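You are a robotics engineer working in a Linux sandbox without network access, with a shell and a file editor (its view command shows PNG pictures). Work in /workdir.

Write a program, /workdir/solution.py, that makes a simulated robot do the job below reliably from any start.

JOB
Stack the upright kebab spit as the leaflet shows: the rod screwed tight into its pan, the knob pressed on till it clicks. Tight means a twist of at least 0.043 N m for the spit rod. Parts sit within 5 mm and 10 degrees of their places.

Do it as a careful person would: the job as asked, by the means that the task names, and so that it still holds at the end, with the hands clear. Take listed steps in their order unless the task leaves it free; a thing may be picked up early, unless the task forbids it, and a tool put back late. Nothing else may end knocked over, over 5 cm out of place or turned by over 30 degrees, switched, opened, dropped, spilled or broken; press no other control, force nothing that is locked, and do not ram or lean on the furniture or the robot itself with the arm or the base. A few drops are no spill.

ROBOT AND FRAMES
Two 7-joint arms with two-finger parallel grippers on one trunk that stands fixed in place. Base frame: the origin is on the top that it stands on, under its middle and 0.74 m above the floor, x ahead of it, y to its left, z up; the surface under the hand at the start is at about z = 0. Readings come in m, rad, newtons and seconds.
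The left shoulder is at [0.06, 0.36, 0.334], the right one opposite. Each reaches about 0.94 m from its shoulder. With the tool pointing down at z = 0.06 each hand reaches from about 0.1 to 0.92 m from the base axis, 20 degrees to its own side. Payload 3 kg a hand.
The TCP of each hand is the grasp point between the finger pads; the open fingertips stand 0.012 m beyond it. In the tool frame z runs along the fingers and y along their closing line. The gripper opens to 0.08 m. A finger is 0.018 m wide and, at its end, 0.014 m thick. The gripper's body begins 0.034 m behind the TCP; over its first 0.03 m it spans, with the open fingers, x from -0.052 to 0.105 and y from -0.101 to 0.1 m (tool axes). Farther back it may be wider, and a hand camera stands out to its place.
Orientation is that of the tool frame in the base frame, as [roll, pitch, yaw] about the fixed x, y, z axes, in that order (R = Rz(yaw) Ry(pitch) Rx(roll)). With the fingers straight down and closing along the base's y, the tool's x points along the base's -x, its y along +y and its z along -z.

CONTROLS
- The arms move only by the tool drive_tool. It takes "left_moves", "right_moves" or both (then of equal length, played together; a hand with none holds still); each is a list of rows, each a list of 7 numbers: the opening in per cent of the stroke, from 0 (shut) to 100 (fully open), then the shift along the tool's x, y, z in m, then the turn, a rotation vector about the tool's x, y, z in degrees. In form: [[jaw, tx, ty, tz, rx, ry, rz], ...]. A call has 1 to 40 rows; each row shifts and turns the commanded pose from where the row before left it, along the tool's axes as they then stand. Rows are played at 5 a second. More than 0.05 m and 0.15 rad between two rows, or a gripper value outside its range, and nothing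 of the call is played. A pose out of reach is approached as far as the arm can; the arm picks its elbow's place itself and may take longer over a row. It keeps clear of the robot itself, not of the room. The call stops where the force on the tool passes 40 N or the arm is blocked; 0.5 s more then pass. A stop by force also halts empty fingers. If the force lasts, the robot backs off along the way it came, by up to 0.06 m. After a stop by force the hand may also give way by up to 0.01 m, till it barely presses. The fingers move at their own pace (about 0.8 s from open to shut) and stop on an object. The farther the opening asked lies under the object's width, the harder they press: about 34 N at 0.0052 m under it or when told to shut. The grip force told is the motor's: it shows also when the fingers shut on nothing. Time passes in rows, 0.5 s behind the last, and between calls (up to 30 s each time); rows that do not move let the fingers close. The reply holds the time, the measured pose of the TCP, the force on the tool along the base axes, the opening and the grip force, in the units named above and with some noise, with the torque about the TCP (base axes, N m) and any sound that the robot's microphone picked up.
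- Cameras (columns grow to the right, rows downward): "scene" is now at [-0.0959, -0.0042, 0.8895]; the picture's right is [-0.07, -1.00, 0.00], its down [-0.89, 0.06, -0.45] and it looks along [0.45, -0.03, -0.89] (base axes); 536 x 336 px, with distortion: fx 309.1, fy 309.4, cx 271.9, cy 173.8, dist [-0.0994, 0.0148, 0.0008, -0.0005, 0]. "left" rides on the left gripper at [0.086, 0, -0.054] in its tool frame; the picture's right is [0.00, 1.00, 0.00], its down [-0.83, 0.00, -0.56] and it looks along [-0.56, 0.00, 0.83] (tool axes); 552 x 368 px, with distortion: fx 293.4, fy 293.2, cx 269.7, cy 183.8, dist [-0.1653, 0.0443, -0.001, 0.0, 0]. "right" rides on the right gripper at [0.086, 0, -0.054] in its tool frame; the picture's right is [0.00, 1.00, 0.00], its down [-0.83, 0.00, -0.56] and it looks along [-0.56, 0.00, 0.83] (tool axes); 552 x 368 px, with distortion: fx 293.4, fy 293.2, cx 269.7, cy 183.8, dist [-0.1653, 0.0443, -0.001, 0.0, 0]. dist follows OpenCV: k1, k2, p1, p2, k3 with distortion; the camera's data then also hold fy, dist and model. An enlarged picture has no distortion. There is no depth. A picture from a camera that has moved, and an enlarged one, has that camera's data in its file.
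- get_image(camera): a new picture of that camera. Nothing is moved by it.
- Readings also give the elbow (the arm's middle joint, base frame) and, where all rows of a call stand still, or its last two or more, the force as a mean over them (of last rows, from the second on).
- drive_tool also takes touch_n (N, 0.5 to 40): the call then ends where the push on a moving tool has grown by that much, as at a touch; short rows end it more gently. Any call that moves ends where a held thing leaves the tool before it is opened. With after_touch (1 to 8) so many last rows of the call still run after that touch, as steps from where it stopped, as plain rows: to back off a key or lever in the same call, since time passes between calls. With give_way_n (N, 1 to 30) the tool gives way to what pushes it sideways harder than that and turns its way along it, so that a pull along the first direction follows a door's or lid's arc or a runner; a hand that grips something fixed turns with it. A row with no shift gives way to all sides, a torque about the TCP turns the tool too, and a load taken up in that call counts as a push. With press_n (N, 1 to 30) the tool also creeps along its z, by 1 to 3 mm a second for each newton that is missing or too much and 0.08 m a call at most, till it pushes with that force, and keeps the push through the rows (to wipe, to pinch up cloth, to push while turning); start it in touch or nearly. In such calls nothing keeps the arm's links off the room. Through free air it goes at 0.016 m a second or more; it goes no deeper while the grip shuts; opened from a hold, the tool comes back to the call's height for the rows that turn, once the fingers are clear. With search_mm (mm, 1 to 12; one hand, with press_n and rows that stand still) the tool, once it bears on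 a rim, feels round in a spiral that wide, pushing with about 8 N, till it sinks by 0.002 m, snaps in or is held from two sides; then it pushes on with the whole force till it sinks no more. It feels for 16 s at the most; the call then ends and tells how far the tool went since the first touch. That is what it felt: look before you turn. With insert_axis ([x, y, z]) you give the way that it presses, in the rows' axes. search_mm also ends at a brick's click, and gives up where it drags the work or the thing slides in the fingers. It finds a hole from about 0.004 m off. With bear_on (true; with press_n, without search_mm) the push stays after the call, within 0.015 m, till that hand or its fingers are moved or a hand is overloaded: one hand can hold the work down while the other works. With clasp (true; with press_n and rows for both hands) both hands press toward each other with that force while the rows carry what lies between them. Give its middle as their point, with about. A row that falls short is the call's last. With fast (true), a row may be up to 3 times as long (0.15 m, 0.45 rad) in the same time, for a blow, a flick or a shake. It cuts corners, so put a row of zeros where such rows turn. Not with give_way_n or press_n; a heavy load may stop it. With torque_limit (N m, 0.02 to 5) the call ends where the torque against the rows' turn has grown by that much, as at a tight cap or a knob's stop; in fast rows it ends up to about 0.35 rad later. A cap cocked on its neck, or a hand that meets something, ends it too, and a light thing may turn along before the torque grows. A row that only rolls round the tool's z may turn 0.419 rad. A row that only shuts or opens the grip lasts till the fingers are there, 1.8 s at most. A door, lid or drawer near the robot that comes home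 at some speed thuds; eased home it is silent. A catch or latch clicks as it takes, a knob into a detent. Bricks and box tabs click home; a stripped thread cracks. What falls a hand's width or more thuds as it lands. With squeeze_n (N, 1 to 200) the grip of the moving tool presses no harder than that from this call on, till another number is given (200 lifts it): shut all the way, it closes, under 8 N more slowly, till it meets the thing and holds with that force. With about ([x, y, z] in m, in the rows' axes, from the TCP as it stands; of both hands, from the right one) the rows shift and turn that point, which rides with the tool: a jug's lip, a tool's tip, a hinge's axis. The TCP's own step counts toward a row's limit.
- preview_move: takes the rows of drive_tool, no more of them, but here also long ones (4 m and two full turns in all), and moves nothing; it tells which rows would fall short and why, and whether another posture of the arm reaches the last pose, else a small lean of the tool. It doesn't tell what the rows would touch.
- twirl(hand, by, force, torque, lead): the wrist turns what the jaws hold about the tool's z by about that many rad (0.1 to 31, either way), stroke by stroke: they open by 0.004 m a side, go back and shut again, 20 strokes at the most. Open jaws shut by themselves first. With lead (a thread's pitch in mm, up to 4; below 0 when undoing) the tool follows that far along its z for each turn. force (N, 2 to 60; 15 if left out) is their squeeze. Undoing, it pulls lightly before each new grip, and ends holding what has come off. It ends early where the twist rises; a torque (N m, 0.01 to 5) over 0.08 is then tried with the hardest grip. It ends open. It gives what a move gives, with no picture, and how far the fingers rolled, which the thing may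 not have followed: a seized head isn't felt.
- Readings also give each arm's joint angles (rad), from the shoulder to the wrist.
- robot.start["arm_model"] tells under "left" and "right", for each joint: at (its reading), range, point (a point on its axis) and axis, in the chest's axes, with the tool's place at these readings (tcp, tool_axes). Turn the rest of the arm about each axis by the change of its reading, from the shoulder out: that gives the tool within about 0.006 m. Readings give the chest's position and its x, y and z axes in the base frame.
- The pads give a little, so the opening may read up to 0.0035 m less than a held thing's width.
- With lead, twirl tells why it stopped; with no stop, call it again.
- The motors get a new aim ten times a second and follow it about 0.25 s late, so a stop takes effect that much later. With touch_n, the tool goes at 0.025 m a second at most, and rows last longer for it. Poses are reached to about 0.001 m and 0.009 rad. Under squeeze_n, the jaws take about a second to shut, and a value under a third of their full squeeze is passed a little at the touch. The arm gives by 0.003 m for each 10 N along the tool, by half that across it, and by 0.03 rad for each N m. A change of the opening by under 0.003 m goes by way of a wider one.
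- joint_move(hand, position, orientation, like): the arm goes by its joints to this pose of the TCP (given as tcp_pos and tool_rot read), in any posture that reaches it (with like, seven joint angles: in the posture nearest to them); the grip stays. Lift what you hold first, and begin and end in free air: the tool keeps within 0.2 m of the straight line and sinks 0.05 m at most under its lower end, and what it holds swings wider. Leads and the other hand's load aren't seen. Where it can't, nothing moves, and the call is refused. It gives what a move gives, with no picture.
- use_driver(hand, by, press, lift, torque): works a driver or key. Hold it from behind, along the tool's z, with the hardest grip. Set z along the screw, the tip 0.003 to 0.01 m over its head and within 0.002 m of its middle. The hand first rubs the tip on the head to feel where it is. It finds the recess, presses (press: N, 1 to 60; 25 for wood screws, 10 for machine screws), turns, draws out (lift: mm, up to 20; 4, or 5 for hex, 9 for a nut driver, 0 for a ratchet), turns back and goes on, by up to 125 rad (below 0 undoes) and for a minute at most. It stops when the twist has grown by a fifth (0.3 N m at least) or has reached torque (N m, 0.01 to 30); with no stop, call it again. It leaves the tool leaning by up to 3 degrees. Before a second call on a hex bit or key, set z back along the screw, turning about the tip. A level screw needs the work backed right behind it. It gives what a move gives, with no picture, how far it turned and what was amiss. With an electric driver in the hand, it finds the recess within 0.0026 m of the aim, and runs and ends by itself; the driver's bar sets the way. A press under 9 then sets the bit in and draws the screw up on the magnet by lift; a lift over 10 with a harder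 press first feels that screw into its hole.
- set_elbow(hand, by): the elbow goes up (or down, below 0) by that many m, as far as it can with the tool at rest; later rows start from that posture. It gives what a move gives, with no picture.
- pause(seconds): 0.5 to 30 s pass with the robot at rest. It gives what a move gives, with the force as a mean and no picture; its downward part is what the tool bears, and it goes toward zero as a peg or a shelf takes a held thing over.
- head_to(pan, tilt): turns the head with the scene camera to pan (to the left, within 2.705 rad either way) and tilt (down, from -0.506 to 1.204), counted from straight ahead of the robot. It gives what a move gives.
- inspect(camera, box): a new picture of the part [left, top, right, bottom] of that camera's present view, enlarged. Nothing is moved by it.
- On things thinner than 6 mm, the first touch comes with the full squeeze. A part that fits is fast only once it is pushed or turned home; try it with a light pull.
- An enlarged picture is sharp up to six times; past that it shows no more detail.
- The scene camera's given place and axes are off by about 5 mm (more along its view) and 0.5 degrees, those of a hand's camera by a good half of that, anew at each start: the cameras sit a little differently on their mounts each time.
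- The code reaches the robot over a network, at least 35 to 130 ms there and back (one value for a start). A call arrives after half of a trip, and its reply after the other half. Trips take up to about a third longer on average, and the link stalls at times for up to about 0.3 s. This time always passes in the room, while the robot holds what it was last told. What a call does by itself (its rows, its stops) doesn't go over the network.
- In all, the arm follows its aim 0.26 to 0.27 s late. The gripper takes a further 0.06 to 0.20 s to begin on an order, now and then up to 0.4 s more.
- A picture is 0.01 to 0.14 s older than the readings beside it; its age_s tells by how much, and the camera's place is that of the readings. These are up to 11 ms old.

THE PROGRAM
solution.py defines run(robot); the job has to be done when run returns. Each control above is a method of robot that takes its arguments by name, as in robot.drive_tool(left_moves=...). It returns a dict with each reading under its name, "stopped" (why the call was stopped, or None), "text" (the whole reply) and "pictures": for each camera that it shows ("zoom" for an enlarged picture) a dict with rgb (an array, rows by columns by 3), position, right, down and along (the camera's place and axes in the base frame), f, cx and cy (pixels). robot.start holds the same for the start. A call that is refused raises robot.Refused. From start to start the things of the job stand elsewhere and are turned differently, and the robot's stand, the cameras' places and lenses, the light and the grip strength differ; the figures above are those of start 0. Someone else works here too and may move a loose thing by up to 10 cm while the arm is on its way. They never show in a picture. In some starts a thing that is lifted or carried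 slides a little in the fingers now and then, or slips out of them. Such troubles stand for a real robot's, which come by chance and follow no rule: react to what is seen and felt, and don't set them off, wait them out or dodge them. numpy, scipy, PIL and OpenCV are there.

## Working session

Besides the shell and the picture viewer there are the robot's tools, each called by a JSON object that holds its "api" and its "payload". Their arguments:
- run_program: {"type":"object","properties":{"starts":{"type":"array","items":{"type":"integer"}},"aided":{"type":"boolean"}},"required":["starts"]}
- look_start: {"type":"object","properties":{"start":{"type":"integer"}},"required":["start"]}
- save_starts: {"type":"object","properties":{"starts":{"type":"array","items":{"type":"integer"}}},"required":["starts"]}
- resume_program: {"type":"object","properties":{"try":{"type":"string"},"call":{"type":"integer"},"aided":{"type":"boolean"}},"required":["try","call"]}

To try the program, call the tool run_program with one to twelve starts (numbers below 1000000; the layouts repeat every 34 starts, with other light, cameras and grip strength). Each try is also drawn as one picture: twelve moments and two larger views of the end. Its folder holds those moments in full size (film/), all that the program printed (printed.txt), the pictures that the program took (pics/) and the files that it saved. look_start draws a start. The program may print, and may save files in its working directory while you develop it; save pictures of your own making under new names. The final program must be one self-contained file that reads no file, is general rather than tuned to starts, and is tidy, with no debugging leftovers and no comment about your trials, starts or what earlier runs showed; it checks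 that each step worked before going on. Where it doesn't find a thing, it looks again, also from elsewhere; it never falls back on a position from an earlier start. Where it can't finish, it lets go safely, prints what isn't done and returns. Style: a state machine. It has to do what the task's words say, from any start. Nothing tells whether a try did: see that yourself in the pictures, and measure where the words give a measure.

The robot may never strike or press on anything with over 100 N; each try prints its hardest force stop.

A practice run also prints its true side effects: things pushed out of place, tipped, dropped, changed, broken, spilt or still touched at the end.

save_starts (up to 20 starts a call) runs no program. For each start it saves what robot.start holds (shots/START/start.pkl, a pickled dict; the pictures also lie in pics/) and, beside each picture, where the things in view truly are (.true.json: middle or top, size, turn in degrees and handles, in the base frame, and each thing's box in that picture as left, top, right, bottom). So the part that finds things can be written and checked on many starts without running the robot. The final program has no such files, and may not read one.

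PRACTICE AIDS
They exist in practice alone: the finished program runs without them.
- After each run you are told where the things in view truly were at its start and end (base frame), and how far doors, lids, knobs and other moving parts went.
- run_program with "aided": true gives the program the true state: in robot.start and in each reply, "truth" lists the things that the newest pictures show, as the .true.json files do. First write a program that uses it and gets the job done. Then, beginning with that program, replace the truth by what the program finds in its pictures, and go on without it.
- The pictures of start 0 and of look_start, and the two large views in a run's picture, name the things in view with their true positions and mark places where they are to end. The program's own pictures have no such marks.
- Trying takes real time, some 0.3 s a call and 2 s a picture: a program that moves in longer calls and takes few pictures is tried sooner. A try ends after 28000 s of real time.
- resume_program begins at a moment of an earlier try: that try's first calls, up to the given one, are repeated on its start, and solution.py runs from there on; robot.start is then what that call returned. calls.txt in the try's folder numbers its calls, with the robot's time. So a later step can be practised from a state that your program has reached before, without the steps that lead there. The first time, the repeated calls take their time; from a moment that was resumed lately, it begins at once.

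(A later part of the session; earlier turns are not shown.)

```bash
cd /workdir && cat src/f_job.py
```

```text
# ---------------------------------------------------------------- the job

PAD = 0.005
PINCH = dict.fromkeys(SLICES, 0.01) | {"knob": 0.014, "rod": 0.107}
SQUEEZE = dict.fromkeys(SLICES, 15) | {"knob": 200, "rod": 200}
PLAY = 0.016
HOVER = 0.07
YAWS = np.radians(np.arange(0, 360, 10))
LEANS = (0, -9, 9, -18, 18, -27, 27, -38, 38)
FALLEN_LEANS = (56, 64, 72, -81, -90)
NUDGES = 0.0013 * np.array([(0, 0), (-1, 0), (1, 0), (0, 1), (0, -1), (-2, 0), (2, 0),
                            (1.2, 1.4), (-1.2, -1.4), (1.2, -1.4), (-1.2, 1.4)])
LOOSE_KINDS = SLICES + ("knob", "holder")
SEARCH_PLACES = [(0.25, 0.45), (0.5, 0.42), (0.45, 0.15), (0.17, 0.12), (0.17, -0.14), (0.48, -0.2), (0.3, -0.38)]
TIGHT_TORQUE = 0.065
THREAD_TURNS = 6
TROUBLES_PER_STEP = 10


def grid(*ranges):
    return [a.ravel() for a in np.meshgrid(*ranges)]


@dataclass
class Grasp:
    """The tool's pose for taking a part, and the posture to start from."""
    part: Part
    position: np.ndarray
    rotation: np.ndarray
    above: np.ndarray
    cost: float


class Job:
    """The state machine. Each state is a method that returns the next one."""

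    def __init__(self, robot):
        self.link = Link(robot)
        self.arms = [Arm(self.link, "left"), Arm(self.link, "right")]
        self.arm = self.eye = self.arms[0]   # the arm that works and the one that watches, mostly the same
        self.scene_cast = colour_cast(robot.start["pictures"]["scene"])
        self.random = np.random.default_rng(0)
        self.room, self.pan = Room(), None
        self.things, self.rejected = [], []
        self.step = self.troubles = 0
        self.part = None          # the thing that is to be taken next
        self.views = []           # the pictures of it so far
        self.held = None          # the thing in the fingers, in the tool's axes
        self.last_grasp = None
        self.way_out = None       # where the hand came down from
        self.released = False     # this step's thing has left the fingers and may be on the spit
        self.turned = 0.0
        self.clicked = False

    def run(self):
        state = self.withdraw
        while state:
            try:
                state = state()
            except Retry as trouble:
                print(f"{self.kind}: {trouble}")
                self.troubles += 1
                state = (trouble.state or self.recover) if self.troubles <= TROUBLES_PER_STEP else self.give_up

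    # ---- what stands where

    @property
    def kind(self):
        return STEPS[min(self.step, len(STEPS) - 1)]

    @property
    def stack_top(self):
        return HUB_TOP + sum(SHAPES[kind][1] for kind in STEPS[:self.step] if kind in SLICES)

    def spit_posts(self):
        if self.pan is None or not (self.step or self.released):
            return []
        stack = self.stack_top + 0.018 * self.released * (self.kind in SLICES)
        return [(*self.pan.centre[:2], 0.03, stack), (*self.pan.centre[:2], 0.013, SPIT_TOP + 0.015)]

    def hides(self, eye, points):
        """Which points the leaflet, a wall or the spit hides from the eye."""
        hidden = self.room.hides(eye, points)
        for x, y, radius, top in self.spit_posts():
            for height in np.arange(points[..., 2].max(), min(top + 0.005, eye[2]), 0.01):
                rays = points + (eye - points) * (height - points[..., 2:]) / (eye[2] - points[..., 2:])
                hidden |= np.linalg.norm(rays[..., :2] - (x, y), axis=-1) < radius + 0.008
        return hidden

    def see(self, views, area=WORK_AREA, least=0.4):
        """(score, thing) for what lies on the table. The rod is in its holder, or else where it fell on its way."""
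        found = find_things(views, self.hides, LOOSE_KINDS, area, least)
        if self.kind != "rod":
            return found
        if self.last_grasp:
            way = np.array([self.last_grasp.position[:2], self.pan.centre[:2]])
            score, rod = Map(views, way.min(0) - 0.2, way.max(0) + 0.2, 0.014, self.hides).fallen_rod()
            if score > 0.7 and self.promising(rod):
                return found + [(score, rod)]
        return found + [(score, Part.standing("rod", thing.centre, ROD_FOOT_IN_HOLDER))
                        for score, thing in found if thing.kind == "holder"]

    def promising(self, thing):
        """Whether it is of the kind wanted and has not already proved to be something else."""
        return thing.kind == self.kind and all(thing.distance(other) > 0.025 for other in self.rejected)

    def note(self, found):
        """Takes what was found as the things on the table, each once; what lies far from the leaflet comes last."""
        self.things, far_right = [], self.room.leaflet_sides[0] - 0.17
        for _, thing in sorted(found, key=lambda f: 3 * max(far_right - f[1].centre[1], 0) - f[0]):
            if all(thing.distance(other) > 0.03 or (thing.kind == "rod") != (other.kind == "rod") for other in self.things):
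                self.things.append(thing)

    def replace_part(self, part):
        self.things = [thing for thing in self.things if thing is not self.part] + [part] * (part is not None)
        self.part = part

    def ground(self, part, points):
        """How high the ground is under points round a part. What does not show the table's colour counts as a board."""
        heights = np.zeros(points.shape[:-1])
        if self.views:
            flat = (points * [1, 1, 0]).reshape(len(points), -1, 3)
            pixels = [view.project(flat) for view in self.views]
            table = [view.paint("table", view.sample(p)) * view.inside(p) for view, p in zip(self.views, pixels)]
            heights = BOARD_TOP * (np.max(table, 0) < 0.5).reshape(heights.shape)
        for x, y, radius, top in [thing.post() for thing in self.things if thing is not part]:
            heights = np.maximum(heights, top * (np.linalg.norm(points[..., :2] - (x, y), axis=-1) < radius + 0.003))
        from_pan = np.linalg.norm(points[..., :2] - self.pan.centre[:2], axis=-1)
        return np.maximum(heights, HUB_TOP * ((from_pan < 0.032) | (np.abs(from_pan - 0.081) < 0.01)))

    # ---- moving about

    def other(self, arm):
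        return self.arms[arm is self.arms[0]]

    def planner(self, arm, without=None, spit=True, other_rests=False):
        other = self.other(arm)
        posts = [thing.post() for thing in self.things + [self.pan] if thing and thing is not without]
        return Planner(arm.chain, self.room, posts + self.spit_posts() * spit,
                       other.chain.balls(REST if other_rests else other.posture, self.load(other))[:2])

    def load(self, arm):
        """Balls round the arm's fingers and what they hold."""
        return FINGER_BALLS + (self.held.balls() if self.held and arm is self.arm else [])

    def variety(self):
        """Extra costs by the tool's yaw, so that a new try comes from a new side."""
        return 2 * min(self.troubles, 2) * (1 + np.cos(YAWS - self.random.uniform(0, 2 * np.pi)))

    def travel(self, arm, goal):
        if np.abs(arm.posture - goal).max() < 0.03:
            return
        legs = self.planner(arm).path(arm.posture, goal, self.load(arm))
        if legs is None:
            raise Retry(f"there is no clear path for the {arm.name} arm")
        for leg in legs:
            stopped = arm.go(leg)
            if stopped:
                raise Retry(stopped)

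    def take_over(self, arm):
        """Makes this arm the working one and sends the other one to rest."""
        self.travel(self.other(arm), REST)
        self.arm = self.eye = arm

    def park(self):
        self.travel(self.eye, REST)
        self.travel(self.arm, REST)
        self.take_over(self.arm)

    def rise(self):
        """Goes back up the way that the hand came down."""
        place, self.way_out = self.way_out, None
        stopped = place is not None and self.arm.move(place)
        if stopped:
            raise Retry(stopped)

    def view_posture(self, point, distance, not_from=()):
        """A posture for the watching arm to look at a point from another side than the places given, or None."""
        yaws, leans = grid(YAWS, np.radians([0, -15, -30, 15]))
        rotations = pointing_down(yaws, leans)
        place, gaze = self.eye.camera()
        positions = point - rotations @ (place + distance * gaze)
        costs = np.maximum(-3 * leans, 9 * leans) + np.resize(self.variety(), len(yaws))
        for place in not_from:
            costs += 12 * np.maximum(0.75 - np.linalg.norm(rotations @ gaze - unit(point - place), axis=1), 0)
        for _, _, q in self.planner(self.eye).postures(positions, rotations, costs, self.eye.posture, FINGER_BALLS):
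            return q
        return None

    def face(self, point, distance, not_from=()):
        q = self.view_posture(point, distance, not_from)
        if q is None:
            raise Retry("there is no posture to look from")
        self.travel(self.eye, q)

    # ---- measuring

    def measure_pan(self):
        view = self.eye.look(self.pan.centre, 0.11)
        bare = ("silhouette", "line") if self.step == 0 else ("silhouette",)
        pan = fit_pan(view, self.pan, bare)
        if pan is None:
            raise Retry("the pan is not where it was")
        self.pan = pan

    def measure_part(self):
        """Takes one more picture of the part and fits it to all of them."""
        self.views.append(self.arm.look(self.part.centre, 0.08 if self.kind == "rod" else 0.055))
        part, support = fit_loose(self.views, self.part)
        if support.mean() < 0.53 or support.min() < 0.3:
            self.rejected.append(self.part)
            raise Retry("it is not where it seemed to be")
        self.replace_part(part)

    def measure_held(self, reach=0.02):
        part = self.held.out_of(*self.arm.pose)
        if self.kind == "rod":
            part = fit_held_rod(self.eye.look(part.at(0), 0.045), part, self.arm.pose[0], reach)
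        else:
            part = fit_held(self.arm.look(part.centre, 0.04), part)
        if part is None:
            raise Retry("it does not show in the fingers as it should")
        self.held = part.into(*self.arm.pose)

    # ---- planning grasps and deliveries

    def delivery_heights(self, held):
        """How low the held thing's foot goes over the pan, and where it hovers before."""
        if held.kind == "rod":
            return ROD_FOOT_LOOSE, HUB_TOP + 0.035
        if held.kind == "knob":
            return KNOB_FOOT_HOME, SPIT_TOP + 0.04
        room_under_palm = (PALM + held.at(0)[2]) / max(-held.axis[2], 0.3)
        return max(self.stack_top + 0.002, SPIT_TOP + 0.004 - room_under_palm), SPIT_TOP + 0.04

    def plan_delivery(self, arm, held):
        """(cost, posture) with the held thing upright over the pan and free to sink to its place, or None."""
        low, high = self.delivery_heights(held)
        rotations = pointing_down(YAWS) @ swing(held.axis, -UP)
        positions = np.append(self.pan.centre[:2], high) - rotations @ held.at(0)
        planner, drop = self.planner(arm, spit=False, other_rests=True), UP * (high - low)
        for cost, _, q in planner.postures(positions, rotations, self.variety(), arm.posture, pull=0.1):
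            if planner.follow(q, -drop) is not None:
                return cost, q
        for cost, _, q in planner.postures(positions - drop, rotations, self.variety(), arm.posture, pull=0.1):
            above = planner.follow(q, drop)
            if above is not None:
                return cost, above
        return None

    def grasp_poses(self, part, on_spit):
        """Positions and rotations of the tool for pinching the part with the fingertips clear, and their costs.

        In narrow places the hand leans and pinches off the middle: across a slice or the knob, along a fallen rod.
        """
        fallen_rod = part.fallen and part.kind == "rod"
        leans = (0,) if on_spit else FALLEN_LEANS if part.fallen else LEANS
        shares = (0, 0.5, 1) if fallen_rod else (0,) if on_spit or part.kind == "rod" else (0, -0.4, 0.4, 0.7, 1)
        leans, shares, yaws = grid(np.radians(leans), shares, part.heading + YAWS)
        frames = swing(UP, part.axis) @ pointing_down(yaws)
        rotations = frames @ turn("y", -leans)
        aside = 0.028 * frames[..., 2] if fallen_rod else 0.62 * part.radius * frames[..., 0]
        positions = part.at(PINCH[part.kind]) + shares[:, None] * aside - PAD * rotations[..., 2]
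        if part.kind == "knob" and not part.fallen:
            positions += 0.01 * (leans > math.radians(20))[:, None] * UP
        across = np.outer((-1, 1), part.radius + np.array([0.005, 0.013, 0.022]))
        tips = positions[:, None] + np.stack(grid((-0.009, 0, 0.009), across, FINGERTIP), -1) @ transposed(rotations)
        lack = np.maximum(self.ground(part, tips) + 0.002 - tips[..., 2], 0).max(1)
        positions += UP * np.minimum(lack, 0.008 if fallen_rod else 0.0028)[:, None]
        costs = 5 * np.abs(leans) + 7 * shares ** 2 + 500 * lack + np.resize(self.variety(), len(yaws))
        return positions, rotations, costs, list(zip(leans, shares))

    def plan_grasp(self, arm, part, on_spit=False):
        """The best grasp that this arm can also deliver, or None."""
        positions, rotations, costs, grips = self.grasp_poses(part, on_spit)
        planner = self.planner(arm, without=part, spit=not on_spit, other_rests=True)
        deliveries = {}
        for cost, k, q in itertools.islice(planner.postures(positions, rotations, costs, arm.posture, pull=0.1), 80):
            if grips[k] not in deliveries:
                deliveries[grips[k]] = self.plan_delivery(arm, part.into(positions[k], rotations[k]))
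            for way in (UP,) if part.kind == "rod" or on_spit else (-rotations[k, :, 2], UP):
                above = planner.follow(q, way * HOVER) if deliveries[grips[k]] else None
                if above is not None:
                    return Grasp(part, positions[k], rotations[k], above, cost + deliveries[grips[k]][0])
        return None

    def best_grasp(self, part, on_spit=False, loyalty=0.5):
        """The arm that can best take the part, and its grasp. Where neither can, the nearer arm and None."""
        plans = [(arm, self.plan_grasp(arm, part, on_spit)) for arm in self.arms]
        return min(((arm, plan) for arm, plan in plans if plan), default=(self.arms[int(part.centre[1] < 0)], None),
                   key=lambda choice: choice[1].cost + loyalty * (choice[0] is not self.arm))

    # ---- handling

    def hover(self, plan):
        self.travel(self.arm, plan.above)
        self.arm.open(2 * plan.part.radius + PLAY)
        self.way_out = self.arm.pose[0]

    def close_on(self, plan, part):
        """Comes down on the part, which may lie a little aside of the plan's, and grips it."""
        position = plan.position + part.centre - plan.part.centre
        self.way_out = self.way_out + part.centre - plan.part.centre
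        touched = (self.arm.move(position + 0.012 * unit(self.way_out - position), plan.rotation, touch_n=4)
< truncated lines 308-317 >
...se)
        self.held.centre[1] = 0

    def hover_on_spit(self, part):
        """Brings a hand straight above a thing on the pan's axis. Returns the grasp and the thing, placed anew."""
        self.views = []
        arm, plan = self.best_grasp(part, on_spit=True, loyalty=2)
        if plan is None:
            raise Retry("neither hand can reach it on the spit")
        self.take_over(arm)
        self.hover(plan)
        before = self.pan.centre
        self.measure_pan()
        return plan, part.moved(np.append(self.pan.centre - before, np.zeros(3)))

    @property
    def foot_height(self):
        return self.held.out_of(*self.arm.pose).at(0)[2]

    def lower_to(self, height, aside=(0, 0), **options):
        """Brings the held thing upright over the pan's middle with its foot at that height. Tells if it was stopped."""
        rotation = self.arm.pose[1]
        if angle_between(rotation @ self.held.axis, UP) > math.radians(1):
            rotation = swing(rotation @ self.held.axis, UP) @ rotation
        across = rotation[:2, 1] @ [[0, -1], [1, 0]], rotation[:2, 1]
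        foot = np.append(self.pan.centre[:2] + np.dot(aside, across), height)
        stopped = self.arm.move(foot - rotation @ self.held.at(0), rotation, **options)
        if not self.arm.holds(self.held):
            raise Retry("it slipped from the fingers")
        return stopped

    def sink_to(self, height, aside):
        """Lowers the held thing gently, going on after a mere graze. Tells if it was held up."""
        before = np.inf
        while self.lower_to(height, aside, step=0.002, touch_n=3):
            if self.foot_height > before - 0.0005:
                return True
            before = self.foot_height
        return False

    def feel_in(self, heights, deep_enough):
        """Lowers the held thing by those heights. Where it catches, tries a little to each side; returns which."""
        wide = 1
        for nudge in NUDGES:
            self.lower_to(heights[0], wide * nudge, touch_n=5)
            for height in heights[1:]:
                if self.sink_to(height, wide * nudge):
                    break
            caught = self.foot_height
            if caught < deep_enough:
                return wide * nudge
            if not nudge.any() and self.kind in SLICES and caught > SPIT_TOP - 0.005:
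                wide = 2.5
            heights = [caught + 0.004] + [height for height in heights if height < caught]
            self.arm.shift(UP * 0.004)
        raise Retry("it does not go in")

    def let_go(self):
        self.arm.open(2 * self.held.radius + PLAY)
        self.held, self.released = None, True
        self.way_out = self.arm.pose[0] * [1, 1, 0] + UP * self.way_out[2]
        self.take_over(self.arm)
        self.rise()

    def next_step(self):
        self.step, self.troubles, self.released, self.rejected = self.step + 1, 0, False, []
        return self.choose if self.step < len(STEPS) else self.finish

    # ---- states

    def withdraw(self):
        """Draws each hand straight to its own side, clear of the window beside the table."""
        for arm in self.arms[::-1]:
            x, y, z = arm.pose[0]
            if y > arm.chain.shoulder[1]:
                arm.move(np.array([x, max(arm.chain.shoulder[1], y - 0.25), z + 0.05]))
        return self.survey

    def survey(self):
        """Looks over the table with the head's camera."""
        self.park()
        self.link.call("head_to", pan=0.0, tilt=1.15)
        whole = View(self.link.call("get_image", camera="scene")["pictures"]["scene"], self.scene_cast)
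        tiles = [View(self.link.call("inspect", camera="scene", box=box)["pictures"]["zoom"], self.scene_cast)
                 for box in tile_boxes(whole)]
        if self.pan is None:
            self.room = read_room(whole)
        for _, pan in find_things(tiles, self.room.hides, ["pan"])[:1]:
            if self.pan is None or pan.distance(self.pan) > 0.02:
                self.pan = pan
        self.note(self.see(tiles))
        return self.choose

    def search(self):
        """Sweeps the table with the hands' cameras for what the head's camera does not show."""
        found, pans = [], []
        for x, y in SEARCH_PLACES:
            self.take_over(self.arms[y < 0])
            q = self.view_posture(np.array([x, y, 0.0]), 0.36)
            if q is not None:
                self.travel(self.eye, q)
                views = [self.eye.look()]
                found += self.see(views)
                pans += [] if self.pan else find_things(views, self.hides, ["pan"])
        self.pan = max(pans, key=lambda f: f[0])[1] if pans else self.pan
        self.note(found)
        self.rejected = []
        if self.pan is None or not any(thing.kind == self.kind for thing in self.things):
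            raise Retry("it is nowhere to be seen")
        return self.choose

    def choose(self):
        """Decides what to do next from what is known."""
        if self.held:
            return self.carry
        if self.released:
            return self.verify
        wanted = [thing for thing in self.things if self.promising(thing)]
        if self.pan is None or not wanted:
            return self.search
        if not all(arm.calibrated for arm in self.arms):
            return self.calibrate
        self.part, self.views = wanted[0], []
        self.take_over(self.best_grasp(self.part)[0])
        return self.examine

    def calibrate(self):
        """Finds how a hand's camera sits on its mount, from four pictures of the pan."""
        self.take_over(next(arm for arm in self.arms[::-1] if not arm.calibrated))
        views = []
        for distance in (0.26, 0.15, 0.21, 0.18):
            self.face(self.pan.at(HUB_TOP), distance, [view.position for view in views])
            views.append(self.arm.look(self.pan.centre, 0.12))
        pan, support = fit(views, self.pan, FLAT, WIDEST, mount_spread=[0.003] * 3 + [0.005] * 3)
        if support.min() < 0.45:
            raise Retry("the pictures of the pan do not agree")
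        self.pan, self.arm.mount_error, self.arm.calibrated = pan, views[0].mount_error, True
        return self.choose

    def examine(self):
        """Looks at the part from two sides, to be sure of its kind and to find its pose."""
        distance = 0.22 if self.kind == "rod" else 0.18
        self.face(self.part.centre, distance)
        self.views = [self.arm.look(self.part.centre, 0.1)]
        area = self.part.centre[:2] + np.array([[-0.16], [0.16]])
        seen = [thing for _, thing in self.see(self.views, area, 0.25)]
        self.things = [next((s for s in seen if s.kind == thing.kind and s.distance(thing) < 0.04), thing)
                       if thing is not self.part else thing for thing in self.things]
        same = [s for s in seen if s.kind == self.kind and s.fallen == self.part.fallen and s.distance(self.part) < 0.045]
        if not same:
            self.rejected.append(self.part)
            raise Retry("it is not where it seemed to be")
        self.replace_part(same[0])
        self.face(self.part.centre, distance, [self.views[0].position])
        self.measure_part()
        return self.grasp

    def grasp(self):
        arm, plan = self.best_grasp(self.part, loyalty=4)
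        if plan is None:
            self.rejected.append(self.part)
            raise Retry("neither hand can take it")
        if arm is not self.arm:
            self.take_over(arm)
            self.views = self.views[-1:]
        self.hover(plan)
        self.measure_part()
        if angle_between(self.part.axis, plan.part.axis) > math.radians(8):
            raise Retry("it lies otherwise than it seemed to", self.grasp)
        self.close_on(plan, self.part)
        self.last_grasp = plan
        self.replace_part(None)
        self.rise()
        return self.carry

    def carry(self):
        """Brings the held thing over the pan and measures both; with the other hand's camera if this hand lies flat."""
        plan = self.plan_delivery(self.arm, self.held)
        if plan is None:
            raise Retry("there is no way to bring it over the pan")
        self.travel(self.arm, plan[1])
        if not self.arm.holds(self.held):
            raise Retry("it slipped from the fingers")
        position, rotation = self.arm.pose
        self.way_out = position
        if angle_between(rotation[:, 2], -UP) > math.radians(48):
            self.eye = self.other(self.arm)
            behind_hand = position - np.outer((0.05, 0.15), rotation[:, 2])
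            self.face(self.pan.at(HUB_TOP), 0.33, [*behind_hand, self.pan.at(0.3)])
        self.measure_pan()
        self.measure_held()
        return {"rod": self.seat_rod, "knob": self.set_knob}.get(self.kind, self.thread_slice)

    def seat_rod(self):
        """Feels for the hub's top beside the hole, sights the thread again and sets it into the hole."""
        beside = (0, 0.012)
        if not (self.lower_to(HUB_TOP + 0.008, beside, touch_n=3)
                or self.lower_to(HUB_TOP - 0.012, beside, step=0.002, touch_n=3)):
            raise Retry("it does not meet the pan's hub")
        self.held.centre += self.held.axis * (HUB_TOP - self.foot_height)
        self.arm.shift(UP * 0.004)
        self.measure_held(0.012)
        pan, (support,) = fit([self.eye.look(self.pan.at(HUB_TOP), 0.03)], self.pan, FLAT, NARROW, sorts=("line", "hole"))
        if support < 0.35:
            raise Retry("the pan's hole is not where it was")
        self.pan = pan
        self.feel_in([HUB_TOP + 0.003, ROD_FOOT_LOOSE - 0.004], HUB_TOP - 0.003)
        self.way_out = self.arm.pose[0] + UP * HOVER
        self.let_go()
        return self.screw_rod

    def screw_rod(self):
        """Takes the rod again from straight above and turns it in till it is tight."""
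        self.close_on(*self.hover_on_spit(Part.standing("rod", self.pan.centre, ROD_FOOT_LOOSE)))
        arm, rod, self.held = self.arm, self.held, None
        for _ in range(8):
            reply = self.link.call("twirl", hand=arm.name, by=12, force=15, torque=TIGHT_TORQUE, lead=1.0)
            self.turned += float(reply["fingers rolled"])
            position, rotation = arm.pose
            arm.open(PLAY)
            arm.move(np.append(self.pan.centre[:2], max(position[2], 0.116)), swing(rotation[:, 2], -UP) @ rotation)
            if "twist" in (reply["stopped"] or ""):
                break
        arm.shut(200)
        tight = "torque grew" in (arm.drive([[0, 0, 0, 0, 0, 4]] * 6, torque_limit=TIGHT_TORQUE)["stopped"] or "")
        arm.open(2 * rod.radius + PLAY)
        hub = self.pan.at(HUB_TOP)
        bared = find_thread(arm.look(hub, 0.03), hub, 0.005) is not None
        if tight and bared and self.turned < 2 * np.pi * (THREAD_TURNS - 1):
            self.link.call("twirl", hand=arm.name, by=-2 * np.pi, force=30)
            self.turned -= 2 * np.pi
            raise Retry("its thread binds before it is home")
        if not tight:
            raise Retry("it does not come tight")
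        self.rise()
        return self.next_step()

    def thread_slice(self):
        """Lowers the slice over the spit's tip and shoulder as far as the hand can go, and lets it slide down."""
        aside = self.feel_in([SPIT_TOP + 0.005, SPIT_SHOULDER + 0.006, SPIT_SHOULDER - 0.008], SPIT_SHOULDER - 0.004)
        self.lower_to(self.delivery_heights(self.held)[0], aside, step=0.004, touch_n=6)
        before = self.pan
        self.measure_pan()
        if self.pan.distance(before) > 0.005:
            raise Retry("the pan has been moved")
        self.pan = before
        self.let_go()
        return self.verify

    def set_knob(self):
        """Sets the knob loosely over the spit's tip."""
        aside = self.feel_in([SPIT_TOP + 0.005, KNOB_FOOT_HOME + 0.008], KNOB_FOOT_HOME + 0.011)
        self.sink_to(KNOB_FOOT_HOME + 0.003, aside)
        self.let_go()
        return self.verify

    def press_knob(self):
        """Presses the knob down with the shut fingertips till it clicks or sits firm at its full depth."""
        plan, knob = self.hover_on_spit(Part.standing("knob", self.pan.centre, KNOB_FOOT_HOME))
        home = knob.at(knob.height + FINGERTIP)
        self.arm.shut(SQUEEZE["knob"])
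        self.arm.move(home + 0.012 * UP, plan.rotation, touch_n=3)
        self.link.sound = None
        for force in (4, 8, 14):
            pressed = self.arm.move(home - 0.009 * UP, plan.rotation, step=0.002, touch_n=force)
            if self.link.sound == "snap":
                break
        self.clicked = self.link.sound == "snap" or bool(pressed) and abs(self.arm.pose[0][2] - home[2]) < 0.0025
        self.rise()
        if not self.clicked:
            raise Retry("it does not click")
        return self.verify

    def verify(self):
        """Looks whether this step's thing sits in its place on the spit."""
        home = {"rod": ROD_FOOT_LOOSE, "knob": KNOB_FOOT_HOME}.get(self.kind, self.stack_top)
        self.face(self.pan.at(0.09), 0.22)
        self.measure_pan()
        view = self.arm.look(self.pan.at((home + SPIT_TOP + 0.015) / 2), 0.07)
        part = fit_on_spit(view, self.kind, self.pan, home)
        if part is None:
            self.released = self.clicked = False
            raise Retry("it is not on the spit")
        if self.kind == "rod":
            return self.screw_rod
        if part.at(0)[2] > home + 0.006:
            self.close_on(*self.hover_on_spit(part))
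            self.released = self.clicked = False
            raise Retry("it sits too high", self.set_knob if self.kind == "knob" else self.thread_slice)
        return self.press_knob if self.kind == "knob" and not self.clicked else self.next_step()

    def recover(self):
        """Gets the hand clear, keeping what it holds, and starts again from a look over the table."""
        if self.held and not self.arm.holds(self.held):
            self.held, self.released = None, True
        if not self.held and self.arm.jaw == 0:
            self.arm.open(2 * SHAPES[self.kind][0] + PLAY)
        if self.way_out is not None and self.arm.pose[0][2] < self.way_out[2] - 0.01:
            self.rise()
        self.way_out = None
        return self.survey

    def finish(self):
        self.clear_hands()
        print("The spit is stacked.")

    def give_up(self):
        self.clear_hands()
        print("Not done:", ", ".join(STEPS[self.step:]))

    def clear_hands(self):
        """Puts a held thing back where it came from and sends the arms to rest, as far as that works."""
        with contextlib.suppress(Retry):
            self.recover()
            if self.held:
                self.travel(self.arm, self.last_grasp.above)
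                self.way_out = self.arm.pose[0]
                self.arm.move(self.last_grasp.position, step=0.002, touch_n=3)
                self.let_go()
            self.park()


def run(robot):
    Job(robot).run()
```

```bash
cd /workdir && sed -n 300,322p src/f_job.py && cat src/e_arm.py src/b_view.py
```

```text
        self.arm.open(2 * plan.part.radius + PLAY)
        self.way_out = self.arm.pose[0]

    def close_on(self, plan, part):
        """Comes down on the part, which may lie a little aside of the plan's, and grips it."""
        position = plan.position + part.centre - plan.part.centre
        self.way_out = self.way_out + part.centre - plan.part.centre
        touched = (self.arm.move(position + 0.012 * unit(self.way_out - position), plan.rotation, touch_n=4)
                   or self.arm.move(position, plan.rotation, step=0.002, touch_n=3))
        if np.linalg.norm(self.arm.pose[0] - position) > (0.007 if touched else 0.004):
            raise Retry("the fingers do not get down to it")
        if touched:
            self.arm.shift(UP * 0.001)
        self.arm.shut(SQUEEZE[part.kind])
        if not self.arm.holds(part):
            self.rejected.append(part)
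            raise Retry("the fingers did not close on it")
        self.held = part.into(*self.arm.pose)
        self.held.centre[1] = 0

    def hover_on_spit(self, part):
        """Brings a hand straight above a thing on the pan's axis. Returns the grasp and the thing, placed anew."""
        self.views = []


# ---------------------------------------------------------------- the robot

class Link:
    """Calls the robot, and keeps its latest readings and the last sound that it heard."""

    def __init__(self, robot):
        self.robot, self.readings, self.sound = robot, dict(robot.start), None

    def call(self, control, **arguments):
        try:
            reply = getattr(self.robot, control)(**arguments)
        except self.robot.Refused as refusal:
            raise Retry(f"{control} was refused: {refusal}") from None
        self.readings.update(reply)
        self.sound = ([self.sound] + re.findall(r"\w+", str(reply.get("heard") or "")))[-1]
        return reply


class Arm:
    """One arm with its gripper and its camera."""

    def __init__(self, link, name):
        self.link, self.name = link, name
        self.chain = Chain(link.readings["arm_model"][name], link.readings["chest position"])
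        picture = link.readings["pictures"][name]
        self.lens = View(picture, colour_cast(picture), self.pose)
        self.mount_error, self.calibrated = np.zeros(6), False
        self.jaw = 100.0

    def read(self, what):
        return np.array(self.link.readings[f"{self.name}_{what}"], float)

    @property
    def pose(self):
        return self.read("tcp_pos"), Rotation.from_euler("xyz", self.read("tool_rot")).as_matrix()

    @property
    def posture(self):
        return self.read("joint angles")

    def camera(self):
        """The camera's place and line of sight in the tool's axes."""
        position, rotation = self.lens.tool
        return rotation.T @ (self.lens.position - position), rotation.T @ self.lens.axes[2]

    def drive(self, steps, **options):
        rows = [[self.jaw, *map(float, step)] for step in steps]
        return self.link.call("drive_tool", **{f"{self.name}_moves": rows}, **options)

    def move(self, position, rotation=None, step=0.015, **options):
        """Moves the tool along a straight line. Tells whether something stopped it."""
        start, frame = self.pose
        spin = Rotation.from_matrix(frame.T @ (frame if rotation is None else rotation)).as_rotvec()
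        count = min(38, 1 + int(max(np.linalg.norm(position - start) / step, np.linalg.norm(spin) / 0.08)))
        frames = frame @ Rotation.from_rotvec(np.outer(np.arange(count) / count, spin)).as_matrix()
        steps = [[*(f.T @ (position - start) / count), *np.degrees(spin / count)] for f in frames]
        return self.drive(steps + [np.zeros(6)] * 2, **options)["stopped"]

    def shift(self, offset, **options):
        return self.move(self.pose[0] + offset, **options)

    def go(self, q, splits=3):
        """Moves by the joints. Where the robot refuses, goes by halves, and drives the last short stretch."""
        position, rotation = self.chain.pose(q)
        try:
            return self.link.call("joint_move", hand=self.name, position=position.tolist(), like=q.tolist(),
                                  orientation=Rotation.from_matrix(rotation).as_euler("xyz").tolist())["stopped"]
        except Retry:
            if np.abs(q - self.posture).max() < 0.4:
                return self.move(position, rotation)
            if not splits:
                raise
        return self.go((q + self.posture) / 2, splits - 1) or self.go(q, splits - 1)

    def open(self, width=STROKE):
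        self.jaw = 100 * min(width / STROKE, 1.0)
        self.drive([np.zeros(6)])

    def shut(self, force):
        self.jaw = 0.0
        self.drive([np.zeros(6)], squeeze_n=force)

    def holds(self, part):
        return self.jaw == 0 and 1.7 * part.radius - 0.002 < self.read("width") < 2 * part.radius + 0.003

    def look(self, point=None, radius=None):
        """A picture from the hand camera: enlarged round a point, or else the whole view."""
        if point is None:
            picture = self.link.call("get_image", camera=self.name)["pictures"][self.name]
            return View(picture, self.lens.cast, self.pose, self.mount_error)
        (position, rotation), (first_position, first_rotation) = self.pose, self.lens.tool
        point = first_position + first_rotation @ rotation.T @ (point - position)
        half = self.lens.size * min(radius / abs(self.lens.metres_per_pixel(point)) / self.lens.size[1], 0.5)
        middle = np.clip(self.lens.project(point), half, self.lens.size - half)
        box = [int(v) for v in (*(middle - half), *(middle + half))]
        picture = self.link.call("inspect", camera=self.name, box=box)["pictures"]["zoom"]
        return View(picture, self.lens.cast, self.pose, self.mount_error)


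# ---------------------------------------------------------------- pictures

# The range of hue (degrees) and of saturation that each kind of surface shows, in log colour ratios.
PAINTS = {"onion": (-100, -10, 0.05, 2), "onion skin": (-60, -12, 0.28, 2),
          "tomato": (6, 40, 0.42, 3), "tomato skin": (2, 45, 0.76, 3),
          "zucchini": (78, 175, 0.07, 3), "zucchini skin": (108, 175, 0.25, 3),
          "lemon": (68, 97, 0.1, 3), "lemon skin": (68, 95, 0.6, 3),
          "patty": (9, 30, 0.22, 0.72), "knob": (28, 47, 0.2, 0.7), "holder": (46, 64, 0.16, 0.6),
          "table": (-165, -115, 0.1, 0.6)}
# The most saturation and lightness that each kind of grey surface shows.
GREYS = {"pan": (0.1, 95), "paper": (0.1, 300), "rod": (0.2, 300)}


def within(value, low, high, softness):
    return np.clip(np.minimum(value - low, high - value) / softness + 0.5, 0, 1)


def stands_out(middle, left, right):
    """How clearly a grey value is lighter than those on both its sides, from 0 to 1."""
    return np.clip((middle - np.maximum(left, right)) / (0.3 * middle + 1), 0, 1)


def chroma(colours):
    logs = np.log(colours + 5)
    return logs[..., :2] - logs[..., 1:]


def colour_cast(picture):
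    """The chroma of a picture's white and light grey surfaces."""
    colours = picture["rgb"].reshape(-1, 3).astype(np.float32)
    tints = chroma(colours)
    white = ((np.linalg.norm(tints, axis=1) < 0.2) & (tints[:, 0] > -0.08)
             & (colours.min(1) > np.median(colours)) & (colours.max(1) < 250))
    return np.median(tints[white], 0) if white.any() else np.zeros(2)


class View:
    """A picture and the camera that took it; for a hand camera also the tool's pose and the mount's error."""

    def __init__(self, picture, cast=(0, 0), tool=None, mount_error=np.zeros(6)):
        self.picture, self.cast, self.tool = picture, cast, tool
        self.image = cv2.GaussianBlur(picture["rgb"].astype(np.float32), (0, 0), 0.7)
        self.size = np.array(self.image.shape[1::-1])
        self.focus = np.array([picture["f"], picture.get("fy", picture["f"])])
        self.centre = np.array([picture["cx"], picture["cy"]])
        self.dist = picture.get("dist")
        self.mount(mount_error)

    def mount(self, error):
        """Places the camera, with its mount shifted and turned by the error in the tool's axes."""
        self.mount_error = error
        frame = np.eye(3) if self.tool is None else self.tool[1]
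        self.position = self.picture["position"] + frame @ error[:3]
        self.axes = Rotation.from_rotvec(frame @ error[3:]).apply([self.picture[k] for k in ("right", "down", "along")])

    def project(self, points):
        local = (points - self.position) @ self.axes.T
        flat = local[..., :2] / np.maximum(local[..., 2:], 1e-3)
        if self.dist is not None:
            k1, k2, p1, p2, k3 = self.dist
            x, y = np.moveaxis(flat, -1, 0)
            r = np.minimum(x * x + y * y, 2.0)
            gain = 1 + r * (k1 + r * (k2 + r * k3))
            flat = np.stack([x * gain + 2 * p1 * x * y + p2 * (r + 2 * x * x),
                             y * gain + 2 * p2 * x * y + p1 * (r + 2 * y * y)], -1)
        return flat * self.focus + self.centre

    def inside(self, pixels):
        return ((pixels >= 0) & (pixels <= self.size - 1)).all(-1)

    def metres_per_pixel(self, point):
        return float((point - self.position) @ self.axes[2]) / self.focus[0]

    def sample(self, pixels):
        """The colours at a two-dimensional array of pixels."""
        return cv2.remap(self.image, pixels.astype(np.float32), None, cv2.INTER_LINEAR, borderMode=cv2.BORDER_REPLICATE)

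    def paint(self, kind, colours):
        """How well colours of this picture suit that kind of surface, from 0 to 1."""
        red, green = np.moveaxis(chroma(colours) - self.cast, -1, 0)
        saturation = np.hypot(red, green)
        if kind in GREYS:
            most, lightest = GREYS[kind]
            return within(saturation, -1, most, 0.4 * most) * within(colours.max(-1), -99, lightest, 20)
        hue_low, hue_high, low, high = PAINTS[kind]
        return within(np.degrees(np.arctan2(green, red)), hue_low, hue_high, 4) * within(saturation, low, high, 0.05)
```

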